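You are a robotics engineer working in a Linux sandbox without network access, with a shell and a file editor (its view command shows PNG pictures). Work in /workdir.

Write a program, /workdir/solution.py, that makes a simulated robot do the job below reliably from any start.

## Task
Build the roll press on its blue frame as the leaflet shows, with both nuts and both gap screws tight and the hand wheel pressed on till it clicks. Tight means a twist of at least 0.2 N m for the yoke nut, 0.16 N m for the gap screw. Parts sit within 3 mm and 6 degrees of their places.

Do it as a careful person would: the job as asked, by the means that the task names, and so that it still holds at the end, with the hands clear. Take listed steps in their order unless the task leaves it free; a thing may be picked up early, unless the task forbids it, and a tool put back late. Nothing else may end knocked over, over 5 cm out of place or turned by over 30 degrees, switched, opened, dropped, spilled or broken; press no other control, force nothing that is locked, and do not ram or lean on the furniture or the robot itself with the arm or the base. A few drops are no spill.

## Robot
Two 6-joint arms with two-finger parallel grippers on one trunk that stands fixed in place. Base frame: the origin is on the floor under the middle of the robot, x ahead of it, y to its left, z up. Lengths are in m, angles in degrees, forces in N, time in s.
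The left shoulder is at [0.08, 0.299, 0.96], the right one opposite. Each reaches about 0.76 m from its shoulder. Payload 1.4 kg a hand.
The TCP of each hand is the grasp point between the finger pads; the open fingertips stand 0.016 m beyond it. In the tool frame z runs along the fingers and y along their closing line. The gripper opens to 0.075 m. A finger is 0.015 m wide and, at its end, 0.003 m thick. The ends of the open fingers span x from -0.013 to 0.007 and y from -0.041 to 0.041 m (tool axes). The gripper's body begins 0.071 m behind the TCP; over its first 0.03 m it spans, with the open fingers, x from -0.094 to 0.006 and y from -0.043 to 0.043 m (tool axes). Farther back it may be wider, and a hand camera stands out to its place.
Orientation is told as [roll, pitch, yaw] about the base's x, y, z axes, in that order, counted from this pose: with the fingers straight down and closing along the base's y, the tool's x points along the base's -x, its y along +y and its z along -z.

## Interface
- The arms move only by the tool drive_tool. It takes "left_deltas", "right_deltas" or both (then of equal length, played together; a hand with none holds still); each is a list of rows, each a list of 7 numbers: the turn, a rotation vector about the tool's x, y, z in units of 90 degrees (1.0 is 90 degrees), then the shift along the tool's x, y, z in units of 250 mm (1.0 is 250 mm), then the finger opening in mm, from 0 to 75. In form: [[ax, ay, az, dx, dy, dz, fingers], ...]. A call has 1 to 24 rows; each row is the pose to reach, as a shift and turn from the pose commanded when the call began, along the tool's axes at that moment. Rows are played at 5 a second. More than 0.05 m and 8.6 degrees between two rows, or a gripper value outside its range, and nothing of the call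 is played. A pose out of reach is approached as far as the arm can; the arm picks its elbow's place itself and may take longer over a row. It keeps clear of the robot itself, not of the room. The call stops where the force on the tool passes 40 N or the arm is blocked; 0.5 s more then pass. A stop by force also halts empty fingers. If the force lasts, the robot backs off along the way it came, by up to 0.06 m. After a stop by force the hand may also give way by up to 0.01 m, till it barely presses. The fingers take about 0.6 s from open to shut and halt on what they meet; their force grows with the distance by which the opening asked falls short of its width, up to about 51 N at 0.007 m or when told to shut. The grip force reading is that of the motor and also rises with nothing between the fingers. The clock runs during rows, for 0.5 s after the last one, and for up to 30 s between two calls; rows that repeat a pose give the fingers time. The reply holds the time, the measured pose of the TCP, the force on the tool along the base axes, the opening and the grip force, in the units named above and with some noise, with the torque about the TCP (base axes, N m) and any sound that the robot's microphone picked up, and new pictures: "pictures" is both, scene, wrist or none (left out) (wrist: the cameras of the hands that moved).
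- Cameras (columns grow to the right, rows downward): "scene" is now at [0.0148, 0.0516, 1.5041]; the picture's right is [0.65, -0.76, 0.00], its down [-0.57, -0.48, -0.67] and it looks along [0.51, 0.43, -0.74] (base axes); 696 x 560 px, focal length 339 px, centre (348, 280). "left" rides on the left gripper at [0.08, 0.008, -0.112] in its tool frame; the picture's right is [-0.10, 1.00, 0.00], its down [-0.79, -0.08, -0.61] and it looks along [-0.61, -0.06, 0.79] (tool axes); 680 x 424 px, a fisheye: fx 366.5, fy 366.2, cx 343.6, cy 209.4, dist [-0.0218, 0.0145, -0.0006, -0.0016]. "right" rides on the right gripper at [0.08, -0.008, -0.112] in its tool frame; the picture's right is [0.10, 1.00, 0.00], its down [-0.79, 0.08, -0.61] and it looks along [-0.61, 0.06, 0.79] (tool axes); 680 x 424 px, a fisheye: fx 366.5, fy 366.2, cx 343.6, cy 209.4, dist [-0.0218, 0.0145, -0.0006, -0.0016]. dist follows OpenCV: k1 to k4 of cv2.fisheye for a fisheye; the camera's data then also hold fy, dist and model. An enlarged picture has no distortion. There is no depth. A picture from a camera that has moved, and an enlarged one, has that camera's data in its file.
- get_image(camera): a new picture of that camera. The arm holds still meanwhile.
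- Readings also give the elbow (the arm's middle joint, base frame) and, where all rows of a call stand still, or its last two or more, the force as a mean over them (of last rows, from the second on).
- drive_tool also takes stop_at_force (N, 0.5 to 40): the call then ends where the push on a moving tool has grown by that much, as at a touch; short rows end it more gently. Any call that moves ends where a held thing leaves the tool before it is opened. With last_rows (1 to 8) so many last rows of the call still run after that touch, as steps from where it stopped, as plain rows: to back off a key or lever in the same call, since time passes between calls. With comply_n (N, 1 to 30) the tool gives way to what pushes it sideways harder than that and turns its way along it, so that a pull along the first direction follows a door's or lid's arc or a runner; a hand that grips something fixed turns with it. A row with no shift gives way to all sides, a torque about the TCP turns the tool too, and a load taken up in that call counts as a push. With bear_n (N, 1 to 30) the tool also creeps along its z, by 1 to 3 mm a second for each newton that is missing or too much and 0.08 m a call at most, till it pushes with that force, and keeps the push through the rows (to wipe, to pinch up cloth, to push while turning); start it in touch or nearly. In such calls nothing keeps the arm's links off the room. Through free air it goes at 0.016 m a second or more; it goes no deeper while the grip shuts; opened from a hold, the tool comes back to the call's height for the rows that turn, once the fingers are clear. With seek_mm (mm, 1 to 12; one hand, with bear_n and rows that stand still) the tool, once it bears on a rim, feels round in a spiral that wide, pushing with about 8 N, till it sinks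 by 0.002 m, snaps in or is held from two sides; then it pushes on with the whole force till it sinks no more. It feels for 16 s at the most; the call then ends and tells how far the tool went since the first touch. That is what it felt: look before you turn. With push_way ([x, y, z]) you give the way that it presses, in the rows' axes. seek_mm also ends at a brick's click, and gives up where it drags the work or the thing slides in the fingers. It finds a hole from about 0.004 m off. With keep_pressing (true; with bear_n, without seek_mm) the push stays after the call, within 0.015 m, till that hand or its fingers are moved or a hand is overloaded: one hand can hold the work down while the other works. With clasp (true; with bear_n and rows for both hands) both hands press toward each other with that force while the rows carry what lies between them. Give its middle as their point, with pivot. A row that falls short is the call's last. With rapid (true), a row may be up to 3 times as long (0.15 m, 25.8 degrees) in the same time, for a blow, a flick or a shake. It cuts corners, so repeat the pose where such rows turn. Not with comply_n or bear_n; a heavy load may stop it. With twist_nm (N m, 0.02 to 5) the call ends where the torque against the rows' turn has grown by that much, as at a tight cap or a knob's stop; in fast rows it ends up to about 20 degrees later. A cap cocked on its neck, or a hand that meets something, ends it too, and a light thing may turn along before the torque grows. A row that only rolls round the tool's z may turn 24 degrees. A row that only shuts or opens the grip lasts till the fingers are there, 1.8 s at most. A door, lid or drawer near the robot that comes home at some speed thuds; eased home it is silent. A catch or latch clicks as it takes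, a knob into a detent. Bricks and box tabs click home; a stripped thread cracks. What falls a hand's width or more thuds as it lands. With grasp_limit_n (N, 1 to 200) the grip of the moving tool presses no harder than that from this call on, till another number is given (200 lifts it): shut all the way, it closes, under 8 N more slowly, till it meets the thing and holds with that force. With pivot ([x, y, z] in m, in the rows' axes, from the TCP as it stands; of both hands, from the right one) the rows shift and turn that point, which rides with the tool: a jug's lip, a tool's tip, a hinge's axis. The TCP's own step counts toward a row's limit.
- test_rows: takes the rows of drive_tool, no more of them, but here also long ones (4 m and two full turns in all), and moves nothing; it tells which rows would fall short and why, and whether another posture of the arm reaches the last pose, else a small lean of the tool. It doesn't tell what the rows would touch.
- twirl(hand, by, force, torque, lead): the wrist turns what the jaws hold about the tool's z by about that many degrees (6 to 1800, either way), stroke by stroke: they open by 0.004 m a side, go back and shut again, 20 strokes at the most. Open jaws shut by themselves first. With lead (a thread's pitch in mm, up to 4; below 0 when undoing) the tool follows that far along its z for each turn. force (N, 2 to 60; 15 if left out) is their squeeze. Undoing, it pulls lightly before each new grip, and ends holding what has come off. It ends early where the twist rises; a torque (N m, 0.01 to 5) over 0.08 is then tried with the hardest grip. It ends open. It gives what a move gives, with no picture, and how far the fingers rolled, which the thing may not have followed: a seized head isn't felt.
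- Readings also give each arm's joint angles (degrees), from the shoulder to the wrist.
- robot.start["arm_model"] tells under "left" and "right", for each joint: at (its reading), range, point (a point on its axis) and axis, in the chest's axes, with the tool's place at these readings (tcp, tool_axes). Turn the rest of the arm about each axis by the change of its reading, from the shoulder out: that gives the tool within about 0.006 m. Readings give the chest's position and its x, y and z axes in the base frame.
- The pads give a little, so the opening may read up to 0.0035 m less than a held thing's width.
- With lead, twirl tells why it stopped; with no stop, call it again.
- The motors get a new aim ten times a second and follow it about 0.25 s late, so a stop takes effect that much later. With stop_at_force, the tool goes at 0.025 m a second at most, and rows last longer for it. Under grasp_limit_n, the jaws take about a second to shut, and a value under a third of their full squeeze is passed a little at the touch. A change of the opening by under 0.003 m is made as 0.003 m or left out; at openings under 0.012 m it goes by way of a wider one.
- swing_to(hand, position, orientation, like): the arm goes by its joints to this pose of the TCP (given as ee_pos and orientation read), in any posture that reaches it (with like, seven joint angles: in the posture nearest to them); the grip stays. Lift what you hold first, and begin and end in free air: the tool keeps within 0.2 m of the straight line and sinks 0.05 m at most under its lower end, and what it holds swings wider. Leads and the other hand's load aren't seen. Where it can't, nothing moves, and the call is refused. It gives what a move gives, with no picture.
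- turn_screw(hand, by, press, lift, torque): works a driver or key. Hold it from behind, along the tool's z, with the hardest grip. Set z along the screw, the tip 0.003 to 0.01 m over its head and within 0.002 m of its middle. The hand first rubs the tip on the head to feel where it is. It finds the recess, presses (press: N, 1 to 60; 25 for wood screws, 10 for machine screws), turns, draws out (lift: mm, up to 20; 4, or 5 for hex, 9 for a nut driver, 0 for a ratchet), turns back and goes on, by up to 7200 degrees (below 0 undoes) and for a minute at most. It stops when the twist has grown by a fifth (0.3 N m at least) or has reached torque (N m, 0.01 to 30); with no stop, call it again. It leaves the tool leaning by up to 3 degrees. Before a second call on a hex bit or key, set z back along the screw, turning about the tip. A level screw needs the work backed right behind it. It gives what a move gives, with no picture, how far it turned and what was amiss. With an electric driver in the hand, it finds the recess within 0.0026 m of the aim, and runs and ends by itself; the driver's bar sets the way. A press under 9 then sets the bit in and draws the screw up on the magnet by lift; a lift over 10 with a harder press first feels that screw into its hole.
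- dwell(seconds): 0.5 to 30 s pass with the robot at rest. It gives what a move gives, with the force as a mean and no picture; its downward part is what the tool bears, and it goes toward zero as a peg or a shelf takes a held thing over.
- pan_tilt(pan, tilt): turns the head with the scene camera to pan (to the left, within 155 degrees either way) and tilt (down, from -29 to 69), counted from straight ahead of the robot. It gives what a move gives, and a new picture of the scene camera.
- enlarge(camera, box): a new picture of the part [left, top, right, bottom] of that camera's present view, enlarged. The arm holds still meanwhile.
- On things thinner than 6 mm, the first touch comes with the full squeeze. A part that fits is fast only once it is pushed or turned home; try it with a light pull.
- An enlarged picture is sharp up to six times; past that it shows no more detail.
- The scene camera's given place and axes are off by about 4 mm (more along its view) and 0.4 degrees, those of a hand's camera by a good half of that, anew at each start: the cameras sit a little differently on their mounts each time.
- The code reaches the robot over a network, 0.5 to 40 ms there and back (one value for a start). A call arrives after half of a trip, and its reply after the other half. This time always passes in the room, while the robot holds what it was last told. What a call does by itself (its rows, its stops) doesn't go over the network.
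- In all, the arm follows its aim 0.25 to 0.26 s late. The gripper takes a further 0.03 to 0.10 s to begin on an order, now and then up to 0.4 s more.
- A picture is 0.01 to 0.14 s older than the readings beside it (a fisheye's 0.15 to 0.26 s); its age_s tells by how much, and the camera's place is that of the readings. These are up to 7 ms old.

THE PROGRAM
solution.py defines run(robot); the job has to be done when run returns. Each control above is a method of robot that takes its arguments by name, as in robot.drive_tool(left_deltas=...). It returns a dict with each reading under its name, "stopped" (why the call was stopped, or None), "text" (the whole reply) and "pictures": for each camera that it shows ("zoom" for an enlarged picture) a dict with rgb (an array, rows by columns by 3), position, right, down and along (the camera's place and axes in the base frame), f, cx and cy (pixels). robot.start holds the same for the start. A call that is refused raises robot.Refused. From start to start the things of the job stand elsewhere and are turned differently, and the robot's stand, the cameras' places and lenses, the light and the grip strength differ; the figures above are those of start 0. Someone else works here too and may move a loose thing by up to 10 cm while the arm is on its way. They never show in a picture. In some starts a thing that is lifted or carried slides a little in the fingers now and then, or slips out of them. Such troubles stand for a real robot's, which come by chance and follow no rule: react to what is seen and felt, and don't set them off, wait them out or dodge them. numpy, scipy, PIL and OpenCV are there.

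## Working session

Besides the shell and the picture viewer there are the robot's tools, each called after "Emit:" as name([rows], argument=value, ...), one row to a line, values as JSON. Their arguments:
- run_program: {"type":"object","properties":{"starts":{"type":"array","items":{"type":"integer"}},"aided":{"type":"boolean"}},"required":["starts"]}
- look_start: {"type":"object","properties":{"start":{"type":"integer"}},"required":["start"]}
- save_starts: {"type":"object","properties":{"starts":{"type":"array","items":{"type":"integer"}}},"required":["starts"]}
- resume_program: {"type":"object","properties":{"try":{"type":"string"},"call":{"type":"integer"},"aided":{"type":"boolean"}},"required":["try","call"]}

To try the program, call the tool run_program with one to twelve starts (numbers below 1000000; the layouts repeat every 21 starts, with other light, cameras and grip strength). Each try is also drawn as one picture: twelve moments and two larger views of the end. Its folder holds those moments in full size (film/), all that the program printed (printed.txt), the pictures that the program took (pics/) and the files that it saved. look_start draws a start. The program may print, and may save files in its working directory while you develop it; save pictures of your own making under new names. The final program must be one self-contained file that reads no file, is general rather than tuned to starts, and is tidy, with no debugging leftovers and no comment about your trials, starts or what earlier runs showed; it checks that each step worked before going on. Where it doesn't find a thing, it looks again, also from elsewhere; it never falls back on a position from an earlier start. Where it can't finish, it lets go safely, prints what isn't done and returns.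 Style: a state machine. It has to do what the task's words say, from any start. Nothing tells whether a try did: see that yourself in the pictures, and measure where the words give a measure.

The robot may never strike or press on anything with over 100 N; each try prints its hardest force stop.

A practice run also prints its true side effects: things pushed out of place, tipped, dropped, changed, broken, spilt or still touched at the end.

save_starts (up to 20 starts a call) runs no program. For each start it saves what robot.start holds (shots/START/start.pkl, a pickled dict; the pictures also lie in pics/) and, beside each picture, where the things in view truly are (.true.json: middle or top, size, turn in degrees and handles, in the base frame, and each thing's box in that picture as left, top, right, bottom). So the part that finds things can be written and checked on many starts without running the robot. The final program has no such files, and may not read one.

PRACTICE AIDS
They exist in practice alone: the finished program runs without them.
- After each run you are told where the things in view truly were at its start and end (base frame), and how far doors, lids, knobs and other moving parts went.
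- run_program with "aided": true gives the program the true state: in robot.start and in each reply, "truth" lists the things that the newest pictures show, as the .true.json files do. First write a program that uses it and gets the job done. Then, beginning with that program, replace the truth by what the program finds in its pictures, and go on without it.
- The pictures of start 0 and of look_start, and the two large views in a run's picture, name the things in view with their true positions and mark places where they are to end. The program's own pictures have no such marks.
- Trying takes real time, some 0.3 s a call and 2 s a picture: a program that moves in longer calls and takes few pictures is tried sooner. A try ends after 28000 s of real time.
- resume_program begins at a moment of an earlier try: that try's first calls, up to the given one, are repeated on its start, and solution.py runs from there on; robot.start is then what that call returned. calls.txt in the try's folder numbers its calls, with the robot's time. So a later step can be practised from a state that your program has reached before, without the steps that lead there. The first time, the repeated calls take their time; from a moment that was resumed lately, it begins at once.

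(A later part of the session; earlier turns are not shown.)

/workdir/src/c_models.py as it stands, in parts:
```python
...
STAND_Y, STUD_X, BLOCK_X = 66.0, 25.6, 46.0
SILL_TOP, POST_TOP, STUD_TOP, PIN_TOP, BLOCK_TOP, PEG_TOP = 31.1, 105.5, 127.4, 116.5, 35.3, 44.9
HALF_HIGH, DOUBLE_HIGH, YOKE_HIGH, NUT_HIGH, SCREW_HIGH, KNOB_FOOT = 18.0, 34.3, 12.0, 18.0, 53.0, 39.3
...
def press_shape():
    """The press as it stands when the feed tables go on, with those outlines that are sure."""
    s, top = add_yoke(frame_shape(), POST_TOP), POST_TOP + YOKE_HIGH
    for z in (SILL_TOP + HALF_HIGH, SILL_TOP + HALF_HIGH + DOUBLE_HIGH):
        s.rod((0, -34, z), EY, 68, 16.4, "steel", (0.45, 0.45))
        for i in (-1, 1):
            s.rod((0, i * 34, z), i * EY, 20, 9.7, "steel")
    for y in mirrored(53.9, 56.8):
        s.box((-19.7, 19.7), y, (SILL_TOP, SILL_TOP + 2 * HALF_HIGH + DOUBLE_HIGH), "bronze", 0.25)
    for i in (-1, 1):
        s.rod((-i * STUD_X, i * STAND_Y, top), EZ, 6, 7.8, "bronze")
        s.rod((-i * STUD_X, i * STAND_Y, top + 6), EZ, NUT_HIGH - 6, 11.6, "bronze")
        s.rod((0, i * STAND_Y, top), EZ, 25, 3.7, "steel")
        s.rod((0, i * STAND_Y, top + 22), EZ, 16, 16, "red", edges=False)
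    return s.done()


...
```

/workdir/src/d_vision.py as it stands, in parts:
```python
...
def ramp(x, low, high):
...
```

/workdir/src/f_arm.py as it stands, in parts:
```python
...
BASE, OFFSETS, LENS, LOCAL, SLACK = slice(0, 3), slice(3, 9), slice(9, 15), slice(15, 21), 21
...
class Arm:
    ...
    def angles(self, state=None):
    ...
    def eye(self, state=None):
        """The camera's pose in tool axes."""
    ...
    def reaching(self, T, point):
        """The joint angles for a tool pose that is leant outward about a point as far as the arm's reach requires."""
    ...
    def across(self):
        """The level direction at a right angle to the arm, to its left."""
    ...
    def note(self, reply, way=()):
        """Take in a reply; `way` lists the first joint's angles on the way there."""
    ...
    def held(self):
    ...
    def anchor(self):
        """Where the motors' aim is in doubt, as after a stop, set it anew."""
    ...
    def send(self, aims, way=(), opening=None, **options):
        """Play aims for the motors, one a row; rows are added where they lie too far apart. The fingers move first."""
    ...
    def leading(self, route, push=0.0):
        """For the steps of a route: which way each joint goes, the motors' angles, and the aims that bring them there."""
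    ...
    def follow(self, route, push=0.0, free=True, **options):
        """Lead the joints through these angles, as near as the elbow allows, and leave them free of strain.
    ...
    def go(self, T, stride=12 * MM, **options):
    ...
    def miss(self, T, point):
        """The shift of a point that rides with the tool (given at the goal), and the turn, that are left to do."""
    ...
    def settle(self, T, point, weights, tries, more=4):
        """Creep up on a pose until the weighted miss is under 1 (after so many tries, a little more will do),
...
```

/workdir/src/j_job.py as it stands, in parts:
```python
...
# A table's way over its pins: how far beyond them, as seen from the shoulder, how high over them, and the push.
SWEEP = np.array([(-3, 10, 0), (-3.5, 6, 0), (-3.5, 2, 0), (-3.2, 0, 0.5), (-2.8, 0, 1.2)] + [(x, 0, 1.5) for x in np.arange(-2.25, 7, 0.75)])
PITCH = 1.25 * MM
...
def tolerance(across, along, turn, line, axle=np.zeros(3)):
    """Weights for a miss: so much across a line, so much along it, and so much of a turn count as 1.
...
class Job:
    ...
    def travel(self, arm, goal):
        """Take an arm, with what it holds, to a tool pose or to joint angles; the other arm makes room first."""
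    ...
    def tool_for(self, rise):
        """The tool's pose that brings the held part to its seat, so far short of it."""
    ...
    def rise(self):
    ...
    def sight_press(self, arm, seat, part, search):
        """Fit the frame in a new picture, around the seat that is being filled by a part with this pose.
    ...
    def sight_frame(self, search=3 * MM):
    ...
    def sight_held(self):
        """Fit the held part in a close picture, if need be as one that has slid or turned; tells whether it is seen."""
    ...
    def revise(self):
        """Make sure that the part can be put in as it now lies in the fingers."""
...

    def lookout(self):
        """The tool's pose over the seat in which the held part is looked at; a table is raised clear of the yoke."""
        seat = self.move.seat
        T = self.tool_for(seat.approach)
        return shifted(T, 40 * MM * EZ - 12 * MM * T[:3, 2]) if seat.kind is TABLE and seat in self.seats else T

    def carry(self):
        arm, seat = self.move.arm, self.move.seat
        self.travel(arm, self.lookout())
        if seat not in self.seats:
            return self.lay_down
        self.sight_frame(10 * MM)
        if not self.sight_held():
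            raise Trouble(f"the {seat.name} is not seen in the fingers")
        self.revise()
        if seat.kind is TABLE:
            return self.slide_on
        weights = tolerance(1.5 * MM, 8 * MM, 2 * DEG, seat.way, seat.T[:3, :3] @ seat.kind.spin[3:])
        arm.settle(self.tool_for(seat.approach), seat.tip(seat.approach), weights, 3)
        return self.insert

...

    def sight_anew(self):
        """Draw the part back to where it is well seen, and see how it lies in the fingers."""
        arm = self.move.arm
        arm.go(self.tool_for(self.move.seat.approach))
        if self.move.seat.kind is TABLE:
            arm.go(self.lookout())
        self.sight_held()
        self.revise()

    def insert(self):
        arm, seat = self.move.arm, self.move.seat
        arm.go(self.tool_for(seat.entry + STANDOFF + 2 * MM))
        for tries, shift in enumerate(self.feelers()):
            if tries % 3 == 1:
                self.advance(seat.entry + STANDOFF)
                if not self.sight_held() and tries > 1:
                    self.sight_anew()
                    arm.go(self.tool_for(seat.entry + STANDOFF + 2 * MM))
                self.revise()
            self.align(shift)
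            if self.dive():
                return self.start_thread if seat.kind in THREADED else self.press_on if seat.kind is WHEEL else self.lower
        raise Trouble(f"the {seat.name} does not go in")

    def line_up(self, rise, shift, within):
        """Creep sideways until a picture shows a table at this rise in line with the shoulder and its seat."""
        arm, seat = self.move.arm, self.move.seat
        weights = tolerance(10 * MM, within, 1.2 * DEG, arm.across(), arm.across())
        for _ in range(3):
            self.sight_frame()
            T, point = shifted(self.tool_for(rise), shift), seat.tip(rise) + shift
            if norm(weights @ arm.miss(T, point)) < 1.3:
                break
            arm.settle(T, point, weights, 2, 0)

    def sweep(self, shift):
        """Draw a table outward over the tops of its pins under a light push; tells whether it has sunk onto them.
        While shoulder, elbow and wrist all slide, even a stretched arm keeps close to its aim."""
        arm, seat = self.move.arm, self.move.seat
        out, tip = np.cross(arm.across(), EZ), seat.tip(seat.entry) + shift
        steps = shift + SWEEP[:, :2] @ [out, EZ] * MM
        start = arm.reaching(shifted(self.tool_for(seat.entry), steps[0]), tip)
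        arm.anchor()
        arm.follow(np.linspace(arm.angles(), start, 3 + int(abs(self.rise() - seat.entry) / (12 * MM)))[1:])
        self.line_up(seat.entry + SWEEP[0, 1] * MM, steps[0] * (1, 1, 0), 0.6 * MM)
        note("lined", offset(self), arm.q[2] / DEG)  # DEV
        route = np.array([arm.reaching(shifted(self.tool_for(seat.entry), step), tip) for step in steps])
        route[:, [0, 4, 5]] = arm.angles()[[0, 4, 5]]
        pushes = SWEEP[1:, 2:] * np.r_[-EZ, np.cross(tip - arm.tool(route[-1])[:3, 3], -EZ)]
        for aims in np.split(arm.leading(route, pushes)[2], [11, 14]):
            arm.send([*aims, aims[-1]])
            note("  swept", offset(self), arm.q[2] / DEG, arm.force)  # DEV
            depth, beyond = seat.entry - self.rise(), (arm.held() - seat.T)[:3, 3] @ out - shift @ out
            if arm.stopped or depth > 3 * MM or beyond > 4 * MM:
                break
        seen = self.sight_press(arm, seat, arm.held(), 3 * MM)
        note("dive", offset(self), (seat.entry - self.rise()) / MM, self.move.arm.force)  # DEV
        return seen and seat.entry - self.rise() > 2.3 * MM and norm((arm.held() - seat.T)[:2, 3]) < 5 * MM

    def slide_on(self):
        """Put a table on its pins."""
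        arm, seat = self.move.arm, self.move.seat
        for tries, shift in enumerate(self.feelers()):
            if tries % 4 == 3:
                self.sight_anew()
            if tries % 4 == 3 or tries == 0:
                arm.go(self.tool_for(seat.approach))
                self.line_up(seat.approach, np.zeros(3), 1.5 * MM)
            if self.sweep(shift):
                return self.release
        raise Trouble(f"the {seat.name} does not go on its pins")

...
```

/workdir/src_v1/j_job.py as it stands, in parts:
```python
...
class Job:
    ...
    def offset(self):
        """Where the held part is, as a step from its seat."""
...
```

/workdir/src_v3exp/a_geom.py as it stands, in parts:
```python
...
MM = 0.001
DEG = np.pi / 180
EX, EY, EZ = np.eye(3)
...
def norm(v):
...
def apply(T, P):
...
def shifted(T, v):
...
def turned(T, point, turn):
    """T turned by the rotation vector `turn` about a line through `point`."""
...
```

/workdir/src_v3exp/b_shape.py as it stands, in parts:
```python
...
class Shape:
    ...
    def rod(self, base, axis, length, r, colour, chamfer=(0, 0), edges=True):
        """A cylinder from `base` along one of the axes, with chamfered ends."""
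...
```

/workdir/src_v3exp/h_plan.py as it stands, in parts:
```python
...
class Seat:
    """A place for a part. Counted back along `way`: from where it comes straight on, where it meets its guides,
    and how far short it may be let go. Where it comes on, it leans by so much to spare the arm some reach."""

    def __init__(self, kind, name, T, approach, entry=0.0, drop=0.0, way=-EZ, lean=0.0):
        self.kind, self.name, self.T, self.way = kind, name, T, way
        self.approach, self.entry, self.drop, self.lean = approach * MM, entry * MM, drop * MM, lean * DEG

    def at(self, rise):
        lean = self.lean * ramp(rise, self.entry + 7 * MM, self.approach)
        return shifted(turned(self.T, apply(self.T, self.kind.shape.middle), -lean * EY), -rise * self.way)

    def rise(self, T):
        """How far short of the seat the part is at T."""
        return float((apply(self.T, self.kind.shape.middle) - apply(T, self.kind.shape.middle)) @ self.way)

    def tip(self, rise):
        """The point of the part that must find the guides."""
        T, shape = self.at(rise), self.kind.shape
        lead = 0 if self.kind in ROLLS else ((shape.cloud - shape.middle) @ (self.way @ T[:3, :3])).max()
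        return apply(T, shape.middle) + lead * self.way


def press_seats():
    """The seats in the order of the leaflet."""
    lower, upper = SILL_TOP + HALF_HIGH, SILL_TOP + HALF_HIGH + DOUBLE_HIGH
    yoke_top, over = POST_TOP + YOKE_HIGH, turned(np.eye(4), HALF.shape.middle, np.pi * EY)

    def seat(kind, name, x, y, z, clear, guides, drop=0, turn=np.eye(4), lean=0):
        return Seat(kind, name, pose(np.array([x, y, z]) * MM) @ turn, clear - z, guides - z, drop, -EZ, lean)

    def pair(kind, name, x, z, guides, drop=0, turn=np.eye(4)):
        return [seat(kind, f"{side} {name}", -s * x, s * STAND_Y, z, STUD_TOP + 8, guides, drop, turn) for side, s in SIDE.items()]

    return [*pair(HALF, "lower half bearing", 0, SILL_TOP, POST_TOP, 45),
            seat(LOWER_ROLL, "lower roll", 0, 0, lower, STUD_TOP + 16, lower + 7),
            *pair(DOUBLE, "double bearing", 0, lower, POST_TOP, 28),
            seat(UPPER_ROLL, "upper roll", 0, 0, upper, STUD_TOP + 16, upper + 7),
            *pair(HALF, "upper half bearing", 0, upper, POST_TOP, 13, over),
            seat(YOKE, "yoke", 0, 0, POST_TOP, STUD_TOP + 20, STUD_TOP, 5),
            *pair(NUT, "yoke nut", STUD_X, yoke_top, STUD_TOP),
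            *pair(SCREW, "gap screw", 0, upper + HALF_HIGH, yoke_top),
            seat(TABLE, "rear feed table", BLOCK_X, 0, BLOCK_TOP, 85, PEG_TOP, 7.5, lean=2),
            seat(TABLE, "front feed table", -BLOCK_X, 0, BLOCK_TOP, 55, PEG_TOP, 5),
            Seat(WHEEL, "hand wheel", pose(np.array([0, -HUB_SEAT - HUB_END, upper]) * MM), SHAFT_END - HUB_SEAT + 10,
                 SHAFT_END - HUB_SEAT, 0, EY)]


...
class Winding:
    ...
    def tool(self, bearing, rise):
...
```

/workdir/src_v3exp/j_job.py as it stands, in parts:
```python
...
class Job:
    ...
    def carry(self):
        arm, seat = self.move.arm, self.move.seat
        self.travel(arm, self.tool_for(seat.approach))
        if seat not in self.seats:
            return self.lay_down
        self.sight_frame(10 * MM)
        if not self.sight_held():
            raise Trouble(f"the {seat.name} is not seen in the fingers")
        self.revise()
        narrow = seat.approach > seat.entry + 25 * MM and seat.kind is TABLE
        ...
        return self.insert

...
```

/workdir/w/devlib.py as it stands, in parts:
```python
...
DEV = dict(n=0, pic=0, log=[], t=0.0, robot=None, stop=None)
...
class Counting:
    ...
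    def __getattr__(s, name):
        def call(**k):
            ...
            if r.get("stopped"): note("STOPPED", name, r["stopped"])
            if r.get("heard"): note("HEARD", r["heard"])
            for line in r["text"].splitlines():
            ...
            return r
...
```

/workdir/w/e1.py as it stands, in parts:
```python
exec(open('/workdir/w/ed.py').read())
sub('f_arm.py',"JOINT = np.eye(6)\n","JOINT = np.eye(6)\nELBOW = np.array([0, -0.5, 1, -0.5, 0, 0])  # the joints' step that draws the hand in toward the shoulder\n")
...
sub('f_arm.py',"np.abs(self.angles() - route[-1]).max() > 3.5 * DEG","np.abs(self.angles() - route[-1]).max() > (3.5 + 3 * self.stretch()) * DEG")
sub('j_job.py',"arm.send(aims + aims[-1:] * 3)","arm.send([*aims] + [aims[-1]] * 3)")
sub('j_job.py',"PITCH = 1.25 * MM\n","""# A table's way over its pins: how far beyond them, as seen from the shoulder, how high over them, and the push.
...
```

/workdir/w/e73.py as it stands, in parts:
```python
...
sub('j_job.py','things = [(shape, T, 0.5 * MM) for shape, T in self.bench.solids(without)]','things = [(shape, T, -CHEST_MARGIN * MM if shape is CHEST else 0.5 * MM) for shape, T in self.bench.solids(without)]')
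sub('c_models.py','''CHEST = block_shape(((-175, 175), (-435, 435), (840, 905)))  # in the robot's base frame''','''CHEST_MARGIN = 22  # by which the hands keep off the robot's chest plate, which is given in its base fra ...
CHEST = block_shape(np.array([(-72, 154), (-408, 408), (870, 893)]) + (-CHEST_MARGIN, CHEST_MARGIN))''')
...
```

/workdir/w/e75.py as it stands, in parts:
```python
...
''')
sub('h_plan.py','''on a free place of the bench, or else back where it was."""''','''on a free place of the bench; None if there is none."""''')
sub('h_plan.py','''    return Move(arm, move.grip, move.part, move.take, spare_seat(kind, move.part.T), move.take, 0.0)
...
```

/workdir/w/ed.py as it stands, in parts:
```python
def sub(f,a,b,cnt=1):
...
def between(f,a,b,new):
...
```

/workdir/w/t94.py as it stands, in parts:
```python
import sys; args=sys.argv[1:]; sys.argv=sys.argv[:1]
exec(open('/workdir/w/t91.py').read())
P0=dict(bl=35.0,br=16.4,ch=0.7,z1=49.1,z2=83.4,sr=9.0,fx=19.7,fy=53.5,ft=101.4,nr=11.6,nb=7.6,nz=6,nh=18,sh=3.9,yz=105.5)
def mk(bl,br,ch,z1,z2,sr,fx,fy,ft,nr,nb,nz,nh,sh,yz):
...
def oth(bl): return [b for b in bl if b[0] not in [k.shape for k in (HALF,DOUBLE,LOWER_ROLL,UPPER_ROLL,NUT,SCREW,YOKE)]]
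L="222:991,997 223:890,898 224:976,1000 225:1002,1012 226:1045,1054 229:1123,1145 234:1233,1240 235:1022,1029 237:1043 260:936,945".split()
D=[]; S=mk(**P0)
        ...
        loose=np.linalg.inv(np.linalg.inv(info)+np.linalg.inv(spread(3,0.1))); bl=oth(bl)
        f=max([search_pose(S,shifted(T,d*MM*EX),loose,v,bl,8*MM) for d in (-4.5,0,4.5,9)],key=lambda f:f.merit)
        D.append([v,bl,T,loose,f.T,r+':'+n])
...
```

```bash
cd /workdir && export OMP_NUM_THREADS=1 && python3 - <<'E'
exec(open('/workdir/w/ed.py').read())
sub('h_plan.py','''    and how far short it may be let go. Where it comes on, it leans by so much to spare the arm some reach."""
''','''    and how far short it may be let go. On its way there it may be swung back about the wrist by some degrees,
    so that the fingers pass behind the gap screws."""
''')
sub('h_plan.py','way=-EZ, lean=0.0):','way=-EZ, swing=0.0):')
sub('h_plan.py','self.drop, self.lean = approach * MM, entry * MM, drop * MM, lean * DEG','self.drop, self.swing = approach * MM, entry * MM, drop * MM, swing * DEG')
sub('h_plan.py','''        lean = self.lean * ramp(rise, self.entry + 7 * MM, self.approach)
        return shifted(turned(self.T, apply(self.T, self.kind.shape.middle), -lean * EY), -rise * self.way)
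''','''        swing = self.swing * ramp(rise, self.entry + 7 * MM, self.entry + 20 * MM)
        return shifted(turned(self.T, apply(self.T, self.kind.shape.middle), -swing * EY), 0.14 * swing * EX - rise * self.way)
''')
sub('h_plan.py','turn=np.eye(4), lean=0):','turn=np.eye(4), swing=0):')
sub('h_plan.py','drop, -EZ, lean)','drop, -EZ, swing)')
sub('h_plan.py','PEG_TOP, 7.5, lean=2)','PEG_TOP, 7.5, swing=4)')
sub('c_models.py','''        s.rod((0, i * STAND_Y, top + 22), EZ, 16, 16, "red", edges=False)
''','''        s.rod((0, i * STAND_Y, top + 23.6), EZ, SCREW_HIGH - KNOB_FOOT, 15.2, "red")
''')
sub('../w/devlib.py','''            if r.get("heard")''','''            if r.get("truth"): DEV["truth"] = r["truth"]
            if r.get("heard")''')
E
cat > w/t97.py <<'E'
import sys; args=sys.argv[1:]; sys.argv=sys.argv[:1]
s=open('/workdir/w/t94.py').read()
s=s.replace("P0=dict(bl=35.0,br=16.4,ch=0.7,z1=49.1,z2=83.4,sr=9.0,fx=19.7,fy=53.5,ft=101.4,nr=11.6,nb=7.6,nz=6,nh=18,sh=3.9,yz=105.5)","P0=dict(bl=34.0,br=16.4,ch=0.45,z1=49.1,z2=83.4,sr=9.7,fx=19.7,fy=53.9,ft=101.4,nr=11.6,nb=7.8,nz=6,nh=18,sh=3.7,yz=105.5,k0=23.6,k1=37.3,kr=15.2)")
s=s.replace("sh,yz):","sh,yz,k0,k1,kr):").replace('top + 22), EZ, 16, 16, "red", edges=False)','top + k0), EZ, k1-k0, kr, "red")')
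s=s.replace('''L="222:991,997 223:890,898 224:976,1000 225:1002,1012 226:1045,1054 229:1123,1145 234:1233,1240 235:1022,1029 237:1043 260:936,945".split()''','''L="222:991,997 223:890,898 224:976,983 225:1002,1012 226:1045,1054 229:1123,1130 234:1234,1240 235:1029 237:1043 260:936,945".split()''')
s=s.replace("args=sys.argv[1:]","args=['k0','k1','kr']").replace("(-4.5,0,4.5,9)","(0,5)")
exec(s)
E
timeout 500 python3 w/t97.py
```

```text
0.4941839401609937
k0 23.9 [47.  47.2 47.7 49.4 49.9 49.5 48.5]
k1 37.9 [49.  49.1 49.3 49.9 50.3 50.6 50.2]
kr 15.2 [50.  50.4 50.4 50.5 50.3 49.8 48.8]
{'bl': 34.0, 'br': 16.4, 'ch': 0.45, 'z1': 49.1, 'z2': 83.4, 'sr': 9.7, 'fx': 19.7, 'fy': 53.9, 'ft': 101.4, 'nr': 11.6, 'nb': 7.8, 'nz': 6, 'nh': 18, 'sh': 3.7, 'yz': 105.5, 'k0': 23.900000000000002, 'k1': 37.9, 'kr': 15.2}
```

```bash
cd /workdir && export OMP_NUM_THREADS=1 && python3 - <<'E'
exec(open('/workdir/w/ed.py').read())
sub('c_models.py','top + 23.6), EZ, SCREW_HIGH - KNOB_FOOT, 15.2, "red")','top + 24), EZ, SCREW_HIGH - KNOB_FOOT, 15.1, "red")')
sub('h_plan.py','BLOCK_TOP, 85, PEG_TOP, 7.5, swing=4)','BLOCK_TOP, 107, PEG_TOP, 7.5, swing=4)')
between('j_job.py','    def lookout(self):','    def carry(','')
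sub('j_job.py','self.travel(arm, self.lookout())','self.travel(arm, self.tool_for(seat.approach))')
between('j_job.py','    def sight_anew(self):','    def insert(','''    def glide(self, rise, shift=0.0):
        """Lead the held part along its seat's own way to this rise, and at last aside by the shift."""
        arm, seat = self.move.arm, self.move.seat
        rises = np.linspace(self.rise(), rise, 3 + int(abs(self.rise() - rise) / (7 * MM)))[1:]
        arm.anchor()
        arm.follow([arm.reaching(shifted(self.tool_for(r), shift * (r == rise)), seat.tip(r)) for r in rises])

    def sight_anew(self):
        """Draw the part back to where it is well seen, and see how it lies in the fingers."""
        self.glide(self.move.seat.approach)
        self.sight_held()
        self.revise()

''')
between('j_job.py','    def line_up(self','    def sweep(self','''    def line_up(self, rise, shift, within):
        """Bring a table to this rise, then creep until a picture shows it in line with the shoulder and its seat."""
        arm, seat = self.move.arm, self.move.seat
        weights = tolerance(10 * MM, within, 1.2 * DEG, arm.across(), arm.across())
        for _ in range(4):
            if abs(self.rise() - rise) > 6 * MM:
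                self.glide(rise, shift)
            else:
                arm.settle(shifted(self.tool_for(rise), shift), seat.tip(rise) + shift, weights, 2, 0)
            self.sight_frame()
            if norm(weights @ arm.miss(shifted(self.tool_for(rise), shift), seat.tip(rise) + shift)) < 1.3:
                break

''')
sub('j_job.py','''        start = arm.reaching(shifted(self.tool_for(seat.entry), steps[0]), tip)
        arm.anchor()
        arm.follow(np.linspace(arm.angles(), start, 3 + int(abs(self.rise() - seat.entry) / (12 * MM)))[1:])
        self.line_up(seat.entry + SWEEP[0, 1] * MM, steps[0] * (1, 1, 0), 0.6 * MM)
''','''        self.line_up(seat.entry + SWEEP[0, 1] * MM, steps[0] * (1, 1, 0), 0.6 * MM)
''')
sub('j_job.py','''                arm.go(self.tool_for(seat.approach))
                self.line_up(seat.approach, np.zeros(3), 1.5 * MM)''','''                self.line_up(seat.approach, np.zeros(3), 1.5 * MM)''')
sub('j_job.py','[(-3, 10, 0), (-3.5, 6, 0), (-3.5, 2, 0),','[(-3, 7, 0), (-3.5, 4, 0), (-3.5, 1.5, 0),')
E
sed -n '/def line_up/,/def lower/p' src/j_job.py
cat > w/x65.py <<'E'
def true_off():
    t = [x for x in DEV.get("truth", {}).get("things", []) if x["name"] == "feed table" and abs(x["centre"][1]) < 0.05] if isinstance(DEV.get("truth"), dict) else [x for x in DEV.get("truth", []) if x["name"] == "feed table" and abs(x["centre"][1]) < 0.05]
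    DEV["truth"] = []
    return (np.round((np.array(t[0]["centre"]) - (0.636, 0.0097, 0.7937)) / MM, 1), t[0]["yaw"], t[0]["tilt"]) if t else None
def EXPERIMENT(job):
    arm, seat = job.move.arm, job.move.seat
    arm.bend = arm.q[2]
    job.sight_frame(); job.sight_anew(); job.line_up(seat.approach, np.zeros(3), 1.5 * MM)
    note("TOP", offset(job), true_off())
    for i in range(4):
        shift = np.zeros(3)
        out, tip = np.cross(arm.across(), EZ), seat.tip(seat.entry) + shift
        steps = shift + SWEEP[:, :2] @ [out, EZ] * MM
        job.glide(seat.entry + SWEEP[0, 1] * MM, steps[0] * (1, 1, 0))
        job.line_up(seat.entry + SWEEP[0, 1] * MM, steps[0] * (1, 1, 0), 0.6 * MM)
        arm.robot.get_image(camera="scene")
        note("LINED", offset(job), true_off(), arm.q[1:4] / DEG)
        route = np.array([arm.reaching(shifted(job.tool_for(seat.entry), step), tip) for step in steps])
        route[:, [0, 4, 5]] = arm.angles()[[0, 4, 5]]
        pushes = SWEEP[1:, 2:] * np.r_[-EZ, np.cross(tip - arm.tool(route[-1])[:3, 3], -EZ)]
        A = arm.leading(route, pushes)[2]
        for k in np.split(np.arange(len(A)), [4, 8, 11, 14]):
            arm.send([*A[k], A[k[-1]]], pictures="scene")
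            note("SWEPT", SWEEP[k[-1] + 1, 0], offset(job).round(1), true_off(), "q", (arm.q[1:4] / DEG).round(1), "aim", (A[k[-1]][1:4] / DEG).round(1), arm.force.round(0), bool(arm.stopped))
            if arm.stopped: break
        kept = arm.state[LOCAL].copy()
        job.sight_press(arm, seat, arm.held(), 3 * MM)
        note("SEEN", offset(job))
        arm.state[LOCAL] = kept
    job.sight_anew()
    arm.robot.get_image(camera="scene")
    note("TOP", offset(job), true_off())
E
python3 w/build.py resume=045_start234:1236 x=w/x65.py
```

```text
    def line_up(self, rise, shift, within):
        """Bring a table to this rise, then creep until a picture shows it in line with the shoulder and its seat."""
        arm, seat = self.move.arm, self.move.seat
        weights = tolerance(10 * MM, within, 1.2 * DEG, arm.across(), arm.across())
        for _ in range(4):
            if abs(self.rise() - rise) > 6 * MM:
                self.glide(rise, shift)
            else:
                arm.settle(shifted(self.tool_for(rise), shift), seat.tip(rise) + shift, weights, 2, 0)
            self.sight_frame()
            if norm(weights @ arm.miss(shifted(self.tool_for(rise), shift), seat.tip(rise) + shift)) < 1.3:
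                break

    def sweep(self, shift):
        """Draw a table outward over the tops of its pins under a light push; tells whether it has sunk onto them.
        While shoulder, elbow and wrist all slide, even a stretched arm keeps close to its aim."""
        arm, seat = self.move.arm, self.move.seat
        out, tip = np.cross(arm.across(), EZ), seat.tip(seat.entry) + shift
        steps = shift + SWEEP[:, :2] @ [out, EZ] * MM
        self.line_up(seat.entry + SWEEP[0, 1] * MM, steps[0] * (1, 1, 0), 0.6 * MM)
        note("lined", offset(self), arm.q[2] / DEG)  # DEV
        route = np.array([arm.reaching(shifted(self.tool_for(seat.entry), step), tip) for step in steps])
        route[:, [0, 4, 5]] = arm.angles()[[0, 4, 5]]
        pushes = SWEEP[1:, 2:] * np.r_[-EZ, np.cross(tip - arm.tool(route[-1])[:3, 3], -EZ)]
        for aims in np.split(arm.leading(route, pushes)[2], [11, 14]):
            arm.send([*aims, aims[-1]])
            note("  swept", offset(self), arm.q[2] / DEG, arm.force)  # DEV
            depth, beyond = seat.entry - self.rise(), (arm.held() - seat.T)[:3, 3] @ out - shift @ out
            if arm.stopped or depth > 3 * MM or beyond > 4 * MM:
                break
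        seen = self.sight_press(arm, seat, arm.held(), 3 * MM)
        note("dive", offset(self), (seat.entry - self.rise()) / MM, self.move.arm.force)  # DEV
        return seen and seat.entry - self.rise() > 2.3 * MM and norm((arm.held() - seat.T)[:2, 3]) < 5 * MM

    def slide_on(self):
        """Put a table on its pins."""
        arm, seat = self.move.arm, self.move.seat
        for tries, shift in enumerate(self.feelers()):
            if tries % 4 == 3:
                self.sight_anew()
            if tries % 4 == 3 or tries == 0:
                self.line_up(seat.approach, np.zeros(3), 1.5 * MM)
            if self.sweep(shift):
                return self.release
        raise Trouble(f"the {seat.name} does not go on its pins")

    def lower(self):
/workdir/runs/045_start234/c1236_insert.ck
```

Emit:
resume_program(try="045_start234", call=1236, aided=true)

```text
start 234: the program ran to its end; ended at 2662 s after 136 calls; force stops 0; side effects: cal table0 is still touched; cal screw1 is still touched; picture: runs/057_start234/film.png
truly, at the start (base frame, m): lower roll middle [0.436, 0.344, 0.771], turned -9.0 degrees; long-ended upper roll middle [0.505, 0.322, 0.771], turned -9.0 degrees; press yoke middle [0.701, 0.244, 0.746], turned -97.0 degrees; half bearing middle [0.445, 0.138, 0.749], turned -90.0 degrees; double bearing middle [0.4, -0.058, 0.757], turned -110.0 degrees; half bearing middle [0.454, -0.197, 0.749], turned -65.0 degrees; feed table middle [0.653, -0.219, 0.758], turned -114.0 degrees; half bearing middle [0.43, 0.073, 0.749], turned -85.0 degrees; double bearing middle [0.407, -0.14, 0.757], turned -99.0 degrees; half bearing middle [0.449, -0.259, 0.749], turned -113.0 degrees; feed table middle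 [0.736, -0.34, 0.758], turned -52.0 degrees; yoke nut middle [0.56, -0.281, 0.749], turned -52.0 degrees; gap screw middle [0.568, -0.349, 0.77], turned -86.0 degrees; yoke nut middle [0.509, -0.273, 0.749], turned -79.0 degrees; gap screw middle [0.572, -0.408, 0.77], turned -86.0 degrees; hand wheel middle [0.564, -0.193, 0.776], turned 20.0 degrees
truly, at the end (base frame, m): lower roll middle [0.59, 0.015, 0.789], turned 180.0 degrees; long-ended upper roll middle [0.59, 0.003, 0.824], turned 0.0 degrees; press yoke middle [0.59, 0.009, 0.852], turned -90.0 degrees; half bearing middle [0.59, 0.076, 0.781], turned -90.0 degrees; double bearing middle [0.59, -0.057, 0.807], turned -90.0 degrees; half bearing middle [0.59, 0.076, 0.833], turned -90.0 degrees; feed table middle [0.633, -0.008, 0.839], turned -90.0 degrees; half bearing middle [0.59, -0.056, 0.781], turned -90.0 degrees; double bearing middle [0.59, 0.076, 0.807], turned -90.0 degrees; half bearing middle [0.59, -0.056, 0.833], turned -90.0 degrees; feed table middle [0.736, -0.34, 0.758], turned -52.0 degrees; yoke nut middle [0.616, -0.056, 0.867], turned -27.0 degrees; gap screw middle [0.59, 0.075, 0.87], turned -31.0 degrees; yoke nut middle [0.564, 0.076, 0.867], turned -38.0 degrees; gap screw middle [0.59, -0.057, 0.87], turned -49.0 degrees; hand wheel middle [0.564, -0.193, 0.776], turned 20.0 degrees
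```

```bash
cd /workdir && cut -c1-190 runs/057_start234/notes.txt | sed 's/array//g; s/  */ /g' | head -100
```

```text
[1238 2498s] locate 0.58 [-0.37 4.79 4.27 -0.01 0.03 0.19] chi 7.0
[1242 2504s] held 0.3 44 [-0.02 -0.16 0.15 0.08 -0.59 -0.14]
[1243 2504s] held 0.31 44 [-1.53 -0.38 -0.14 0.17 -0.84 -0.29]
[1245 2508s] STOPPED dwell stopped (right hand): the arm was blocked (hand on something outside); the commanded pose is now the measured one
[1249 2511s] locate 0.45 [ 2.7 0.06 0.97 -0.02 -0.04 -0.04] chi 0.9
[1251 2515s] STOPPED drive_tool stopped in row 11 (right hand): the arm was blocked (hand on something outside); the commanded pose is now the measured one
[1254 2517s] locate 0.66 [ 4.51 2.38 1.78 0.12 -0.02 0.04] chi 5.4
[1254 2517s] TOP [10.01 -0.35 62.25 0.61 -5.26 -0.01] (([12. , -2.7, 62.3]), -90.0, 4)
[1259 2526s] settled 2 4.63 [ 2.59 -1.6 5.13 -0.56 -0.45 -0.19]
[1261 2527s] locate 0.5 [ 0.68 -1.78 0.29 -0.15 -0.06 -0.1 ] chi 1.5
[1263 2530s] settled 2 6.12 [-0.95 -4.87 -2.04 -1.02 0.68 -0.59]
[1266 2532s] locate 0.46 [ 0.66 -1.01 -0.62 -0.12 0.02 -0.03] chi 1.3
[1268 2536s] settled 2 3.01 [ -5.46 -4.96 -17.38 -0.62 2.17 0.23]
[1271 2538s] locate 0.45 [ 4.65 1.14 -0.49 -0.02 -0.04 0.01] chi 3.2
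[1272 2542s] STOPPED drive_tool stopped in row 8 (right hand): the arm was blocked (hand on something outside); the commanded pose is now the measured one
[1276 2545s] locate 0.44 [-2.07 -1.35 0.34 -0.09 -0.06 -0.02] chi 1.5
[1277 2545s] LINED [ 3.97 2.95 9.54 0.33 -1.99 0.43] (([ 6. , 0.3, 10.3]), -90.0, 1) [72.41 33.39 24.58]
[1278 2548s] SWEPT -2.8 [-1.9 -0.4 13.4 -0.4 -0.7 0.5] (([-1. , -2.7, 13.3]), -89.0, 3) q [71.8 33.1 27. ] aim [75.2 30.4 31.1] [-3. -1. -0.] False
[1279 2550s] SWEPT 0.0 [10.1 7.5 28.4 1.1 -3.1 0.5] (([-3. , -2.7, 11.3]), -89.0, 3) q [73.1 28.4 27.5] aim [77.7 25.6 33.7] [-6. -4. 5.] False
[1280 2551s] STOPPED drive_tool stopped in row 4 (right hand): the arm was blocked (hand on something outside); the commanded pose is now the measured one
[1280 2551s] SWEPT 2.25 [-6.7 -3.2 -1.5 -1.3 0.8 0.5] (([-2. , -2.7, 11.3]), -89.0, 2) q [72.6 34.1 26.9] aim [74.9 25.3 30.9] [-1. -0. 1.] True
[1284 2554s] locate 0.4 [ 2.05 -0.68 -0.12 -0.05 -0.06 0.04] chi 0.8
[1284 2554s] SEEN [-1.22 2.75 5.46 -0.16 -0.74 0.51]
[1288 2561s] settled 2 3.66 [ 1.97 -1.31 4.44 -0.27 -0.61 -0.39]
[1290 2562s] locate 0.49 [ 1.58 -1.11 0.64 -0.03 -0.02 -0.11] chi 0.6
[1294 2567s] settled 2 2.18 [ 3.05 0.4 4.38 -0.03 0.36 0.04]
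[1295 2567s] locate 0.49 [-1.53 -2.08 -0.14 -0.05 -0.07 -0. ] chi 2.6
[1297 2571s] settled 2 5.05 [ 1.43 -2.67 2.3 -0.21 0.12 -0.22]
[1299 2572s] locate 0.49 [-0.06 -1.09 -0.19 -0.04 0.02 -0.04] chi 0.8
[1302 2577s] settled 2 1.58 [-6.24 -4.57 -5.8 0.18 1.37 0.13]
[1304 2578s] locate 0.49 [ 2.93 0.83 0.69 -0.05 0. -0.01] chi 1.6
[1305 2578s] LINED [ 0.97 1.78 20.53 -0.1 -1.61 -0.09] (([ 3. , -0.7, 21.3]), -90.0, 2) [70.55 34.3 26.23]
[1306 2581s] SWEPT -2.8 [-5.8 -1.8 7.1 -1. 0. 0.1] (([-2. , -3.7, 11.3]), -90.0, 3) q [70.8 35.9 26.2] aim [73.4 33.2 29.5] [-1. -0. 1.] False
[1307 2583s] SWEPT 0.0 [-0.8 1.5 7.6 -0.9 -0.3 0. ] (([-2. , -3.7, 11.3]), -90.0, 3) q [73.6 30.4 28.6] aim [75.5 29.4 31.6] [-2. -1. -0.] False
[1308 2584s] SWEPT 2.25 [ 7.6 6.7 21.4 0.5 -2.5 -0. ] (([-2. , -3.7, 11.3]), -90.0, 2) q [72.5 30.9 26.6] aim [77.6 25.3 33.7] [-15. -9. 7.] False
[1309 2586s] SWEPT 4.5 [ 0.2 1.5 7.6 -0.8 -0.7 -0.1] (([-2. , -3.7, 11.3]), -90.0, 2) q [72.9 32.1 27.3] aim [74.6 24.8 31.7] [-14. -9. 3.] False
[1310 2587s] SWEPT 6.75 [ 2.1 2.4 10.2 -0.7 -1. -0. ] (([-2. , -3.7, 11.3]), -90.0, 2) q [73.3 30.9 27.7] aim [74.7 24.8 31.1] [-12. -7. 2.] False
[1312 2588s] locate 0.44 [ 6.13 3. 0.43 -0.03 -0.07 -0.08] chi 8.3
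[1312 2588s] SEEN [-3.86 -0.52 9.82 -0.63 -0.96 0. ]
[1317 2595s] settled 2 4.6 [ 3.05 -1.3 6.12 0.2 -0.71 -0.54]
[1319 2596s] locate 0.48 [ 0.89 -0.42 0.18 -0. -0.03 -0.09] chi 0.2
[1322 2600s] locate 0.49 [ 1.18 -1.62 0.24 0. -0.03 -0.14] chi 0.8
[1325 2604s] locate 0.49 [ 1.05 -0.83 0. -0.02 -0.04 -0.11] chi 0.3
[1328 2608s] locate 0.5 [ 0.33 -0.23 -0.05 0.01 -0.02 -0.09] chi 0.1
[1329 2608s] LINED [-5.89 0.24 10.31 -0.09 0.58 0.38] (([-4. , -2.7, 11.3]), -90.0, 4) [70.98 34.77 27.27]
[1330 2612s] SWEPT -2.8 [-0.8 4.1 9.5 0.4 -0.2 0.5] (([-1. , -1.7, 11.3]), -90.0, 3) q [72.5 32.4 27.2] aim [73.1 34. 29.2] [-2. -1. -1.] False
[1331 2613s] SWEPT 0.0 [-3.2 2.5 7.3 -0. 0.5 0.5] (([-3. , -2.7, 11.3]), -90.0, 4) q [72.8 31.9 28.2] aim [75.1 30.3 31.3] [-2. 0. 2.] False
[1332 2615s] SWEPT 2.25 [ 1.2 5.3 7.7 0.3 -0.1 0.5] (([-3. , -1.7, 11.3]), -89.0, 3) q [74.4 29. 28.9] aim [77. 26.5 33.2] [-3. 0. 0.] False
[1333 2616s] STOPPED drive_tool stopped in row 4 (right hand): the arm was blocked; the commanded pose is now the measured one
[1333 2616s] SWEPT 4.5 [ 9.1 9.4 25.7 1.6 -2.9 0.2] (([-2. , -1.7, 11.3]), -90.0, 3) q [71.4 32.4 25.4] aim [74.3 24.9 32. ] [-0. 0. 2.] True
[1337 2619s] locate 0.39 [3.55 2.32 1.48 0.01 0.01 0.06] chi 4.3
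[1337 2619s] SEEN [ 1.16 4.54 10.15 0.61 -1.4 0.27]
[1341 2626s] settled 2 7.32 [ 0.95 -4.51 2.1 -0.95 -0.56 -0.78]
[1343 2626s] locate 0.48 [ 0.75 0.68 0.44 -0.08 0.01 -0.01] chi 0.6
[1345 2630s] settled 2 5.99 [ 1.91 -2.94 3.96 -0.63 -0.71 -1.13]
[1347 2631s] locate 0.49 [ 0.57 -0.54 -0.79 -0.03 -0.01 -0.04] chi 0.3
[1349 2635s] settled 2 6.84 [ 0.53 -4.43 -0.21 -0.95 -0.21 -1.01]
[1352 2637s] locate 0.48 [ 0.8 0.19 0.39 -0.05 -0.01 -0.01] chi 0.2
[1354 2640s] settled 2 6.83 [ 0.79 -4.25 2.84 -0.85 -0.49 -0.95]
[1356 2642s] locate 0.48 [ 1.06 0.34 -0.27 -0.03 -0.01 -0.04] chi 0.3
[1357 2642s] LINED [-4.37 2.31 13.93 0.87 0.5 0.97] (([-2. , -0.7, 15.3]), -89.0, 4) [71.81 32.6 28.09]
[1358 2645s] SWEPT -2.8 [-2. 2.4 6.6 0.8 0.2 0.8] (([ 0. , -0.7, 10.3]), -89.0, 4) q [72.6 32.8 26.8] aim [74.2 31.8 30.3] [-1. 0. 0.] False
[1359 2646s] SWEPT 0.0 [ 2.7 5.7 7.3 1.2 -0.4 0.9] (([ 0. , -0.7, 10.3]), -89.0, 4) q [74.4 29.4 27.7] aim [76.5 27.6 32.6] [-4. -2. 1.] False
[1360 2648s] SWEPT 2.25 [ 5. 5. 9.1 1.3 -1.6 0.6] (([ 1. , -0.7, 6.3]), -89.0, 3) q [72. 34.3 24.1] aim [78.4 23.9 34.4] [-22. -14. 9.] False
[1361 2648s] STOPPED drive_tool stopped in row 1 (right hand): the arm was blocked (hand on something outside); the commanded pose is now the measured one
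[1361 2648s] SWEPT 4.5 [ -5.4 -0.9 -12.7 -0.5 1.3 0.6] (([ 1. , -0.7, 6.3]), -89.0, 3) q [74.1 33.6 26.2] aim [79. 22.7 34.5] [ 1. -1. 1.] True
[1365 2651s] locate 0.45 [ 2.26 0.34 -0.6 -0.02 -0.05 0.03] chi 0.7
[1365 2651s] SEEN [ 6.49 7.23 9.1 1.64 -2.1 0.58]
[1367 2658s] STOPPED drive_tool stopped in row 18 (right hand): the arm was blocked (hand on something outside); the commanded pose is now the measured one
[1371 2661s] held 0.56 39 [ 0.63 -0.94 0.37 -0.08 -0.68 -0.06]
[1372 2661s] TOP [ -2.78 -15.68 45.79 -5.2 -0.74 0.3 ] (([ -3. , -17.7, 45.3]), -90.0, 6)
```

```bash
cd /workdir && export OMP_NUM_THREADS=1 && python3 - <<'E'
import pickle,numpy as np
np.set_printoptions(precision=1,suppress=True,linewidth=200)
L=pickle.load(open('/workdir/runs/057_start234/log.pkl','rb'))
for e in L[:26]:
    if e['tag']=='follow':
        print(e['n'],'from',np.degrees(e['route'][0]),'to',np.degrees(e['route'][-1]),'minJ3 %.1f'%np.degrees(e['route'][:,2].min()),'miss',np.degrees(e['route'][-1]-e['angles']),'F',e['wrench'][:3],'trims',np.degrees(e['trims'][:,1:4]).ravel())
    elif e['tag']=='wait': print(e['n'],'  wait',np.degrees(e['angles']),e['wrench'][:3])
E
ls runs/057_start234/pics | head -20; python3 w/k.py 2 0.9 057_start234:1238,1242,1249,1254
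```

```text
1237   wait [ 31.9  66.7  35.7  28.2 111.5  27.4] [ 0.3  0.1 -0.4]
1240   wait [ 32.   67.9  30.2  32.  112.5  25.7] [-9.4 -5.7 -2.4]
1240 from [ 31.7  66.7  35.7  28.2 111.5  27.4] to [ 32.   70.5  24.3  33.5 112.3  26.5] minJ3 24.3 miss [ 0.   2.6 -5.9  1.5 -0.2  0.8] F [-9.4 -5.7 -2.4] trims [-0.  -0.6  0.2 -0.4 -0.1  0.2]
1241   wait [ 32.   67.9  30.1  32.1 112.5  25.7] [-8.9 -5.9 -2.8]
1245   wait [ 32.   69.4  32.3  32.  112.3  26.2] [-17.3 -10.9  -2.2]
1245 from [ 32.   67.9  30.1  32.1 112.5  25.7] to [ 32.   70.2  24.9  33.4 112.3  26.5] minJ3 24.5 miss [-0.   0.9 -7.4  1.4  0.   0.3] F [-17.3 -10.9  -2.2] trims [-0.  -0.6  0.3 -0.3 -0.2  0.2]
1246   wait [ 32.   69.8  32.6  32.2 112.3  26.2] [ 4.3  2.6 -0.7]
1247   wait [ 32.   68.8  32.3  30.7 112.3  26.2] [4.  2.6 0.4]
1248   wait [ 32.   68.7  32.5  30.5 112.3  26.2] [4.1 2.8 1.9]
1251 from [ 32.   68.1  33.8  29.8 112.3  26.1] to [ 31.9  70.7  23.8  33.6 112.3  26.4] minJ3 23.8 miss [-0.   2.9 -6.8  5.3 -0.1  0.1] F [ 0.2  0.4 -2.3] trims [-0.  -0.6  0.3 -0.3 -0.2  0.2]
1252   wait [ 31.9  69.1  29.4  28.8 112.3  26.3] [ 3.7  2.4 -0.7]
1253   wait [ 31.9  68.8  30.   28.4 112.3  26.3] [ 3.7  2.3 -0.7]
1257   wait [ 31.7  74.2  28.1  29.7 109.7  28.6] [ 2.3  1.8 -2.3]
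1257 from [ 31.8  68.1  31.5  27.3 112.3  26.3] to [ 31.6  75.3  24.7  32.6 110.6  27.9] minJ3 23.8 miss [-0.1  1.1 -3.3  2.9  0.9 -0.7] F [ 2.3  1.8 -2.3] trims [-0.  -0.6  0.3 -0.3 -0.2  0.2]
1258 from [ 31.7  74.2  28.1  29.7 109.7  28.6] to [ 31.7  73.6  28.1  30.8 110.7  27.9] minJ3 28.1 miss [-0.   0.3 -1.4  1.3  0.9 -0.6] F [ 3.8  2.5 -1.9] trims [-0.  -0.7  0.4 -0.2 -0.2  0.2]
1259 from [ 31.7  73.3  29.4  29.5 109.8  28.5] to [ 31.7  73.   29.4  30.  110.7  27.9] minJ3 29.4 miss [-0.   0.4 -1.8  1.   0.7 -0.4] F [ 3.6  2.7 -0.6] trims [-0.  -0.7  0.7 -0.  -0.2  0.2]
1260   wait [ 31.7  72.6  31.4  28.6 110.1  28.3] [ 4.1  2.7 -0.4]
1262 from [ 31.8  72.6  31.4  28.6 110.1  28.3] to [ 31.8  72.1  31.4  28.8 111.2  27.7] minJ3 31.4 miss [-0.  -0.3 -0.3  0.3  0.8 -0.2] F [ 3.5  3.1 -0.5] trims [-0.  -0.7  0.9  0.2 -0.2  0.2]
1263 from [ 31.8  72.4  31.7  28.5 110.4  27.9] to [ 31.8  71.9  31.7  28.7 111.1  27.7] minJ3 31.7 miss [ 0.   0.3 -0.4  0.9  1.1 -0.1] F [-3.1 -1.4 -5.5] trims [-0.  -0.7  1.1  0.  -0.2  0.2]
1264   wait [ 31.8  71.8  32.   28.  109.7  27.9] [-2.9 -1.2 -5.8]
1313_right.json
1313_right.png
1317_zoom.json
1317_zoom.png
1318_zoom.json
1318_zoom.png
1324_right.json
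1324_right.png
1329_right.json
1329_right.png
1336_right.json
1336_right.png
1341_right.json
1341_right.png
1346_right.json
1346_right.png
1351_right.json
1351_right.png
1352_scene.json
1352_scene.png
```

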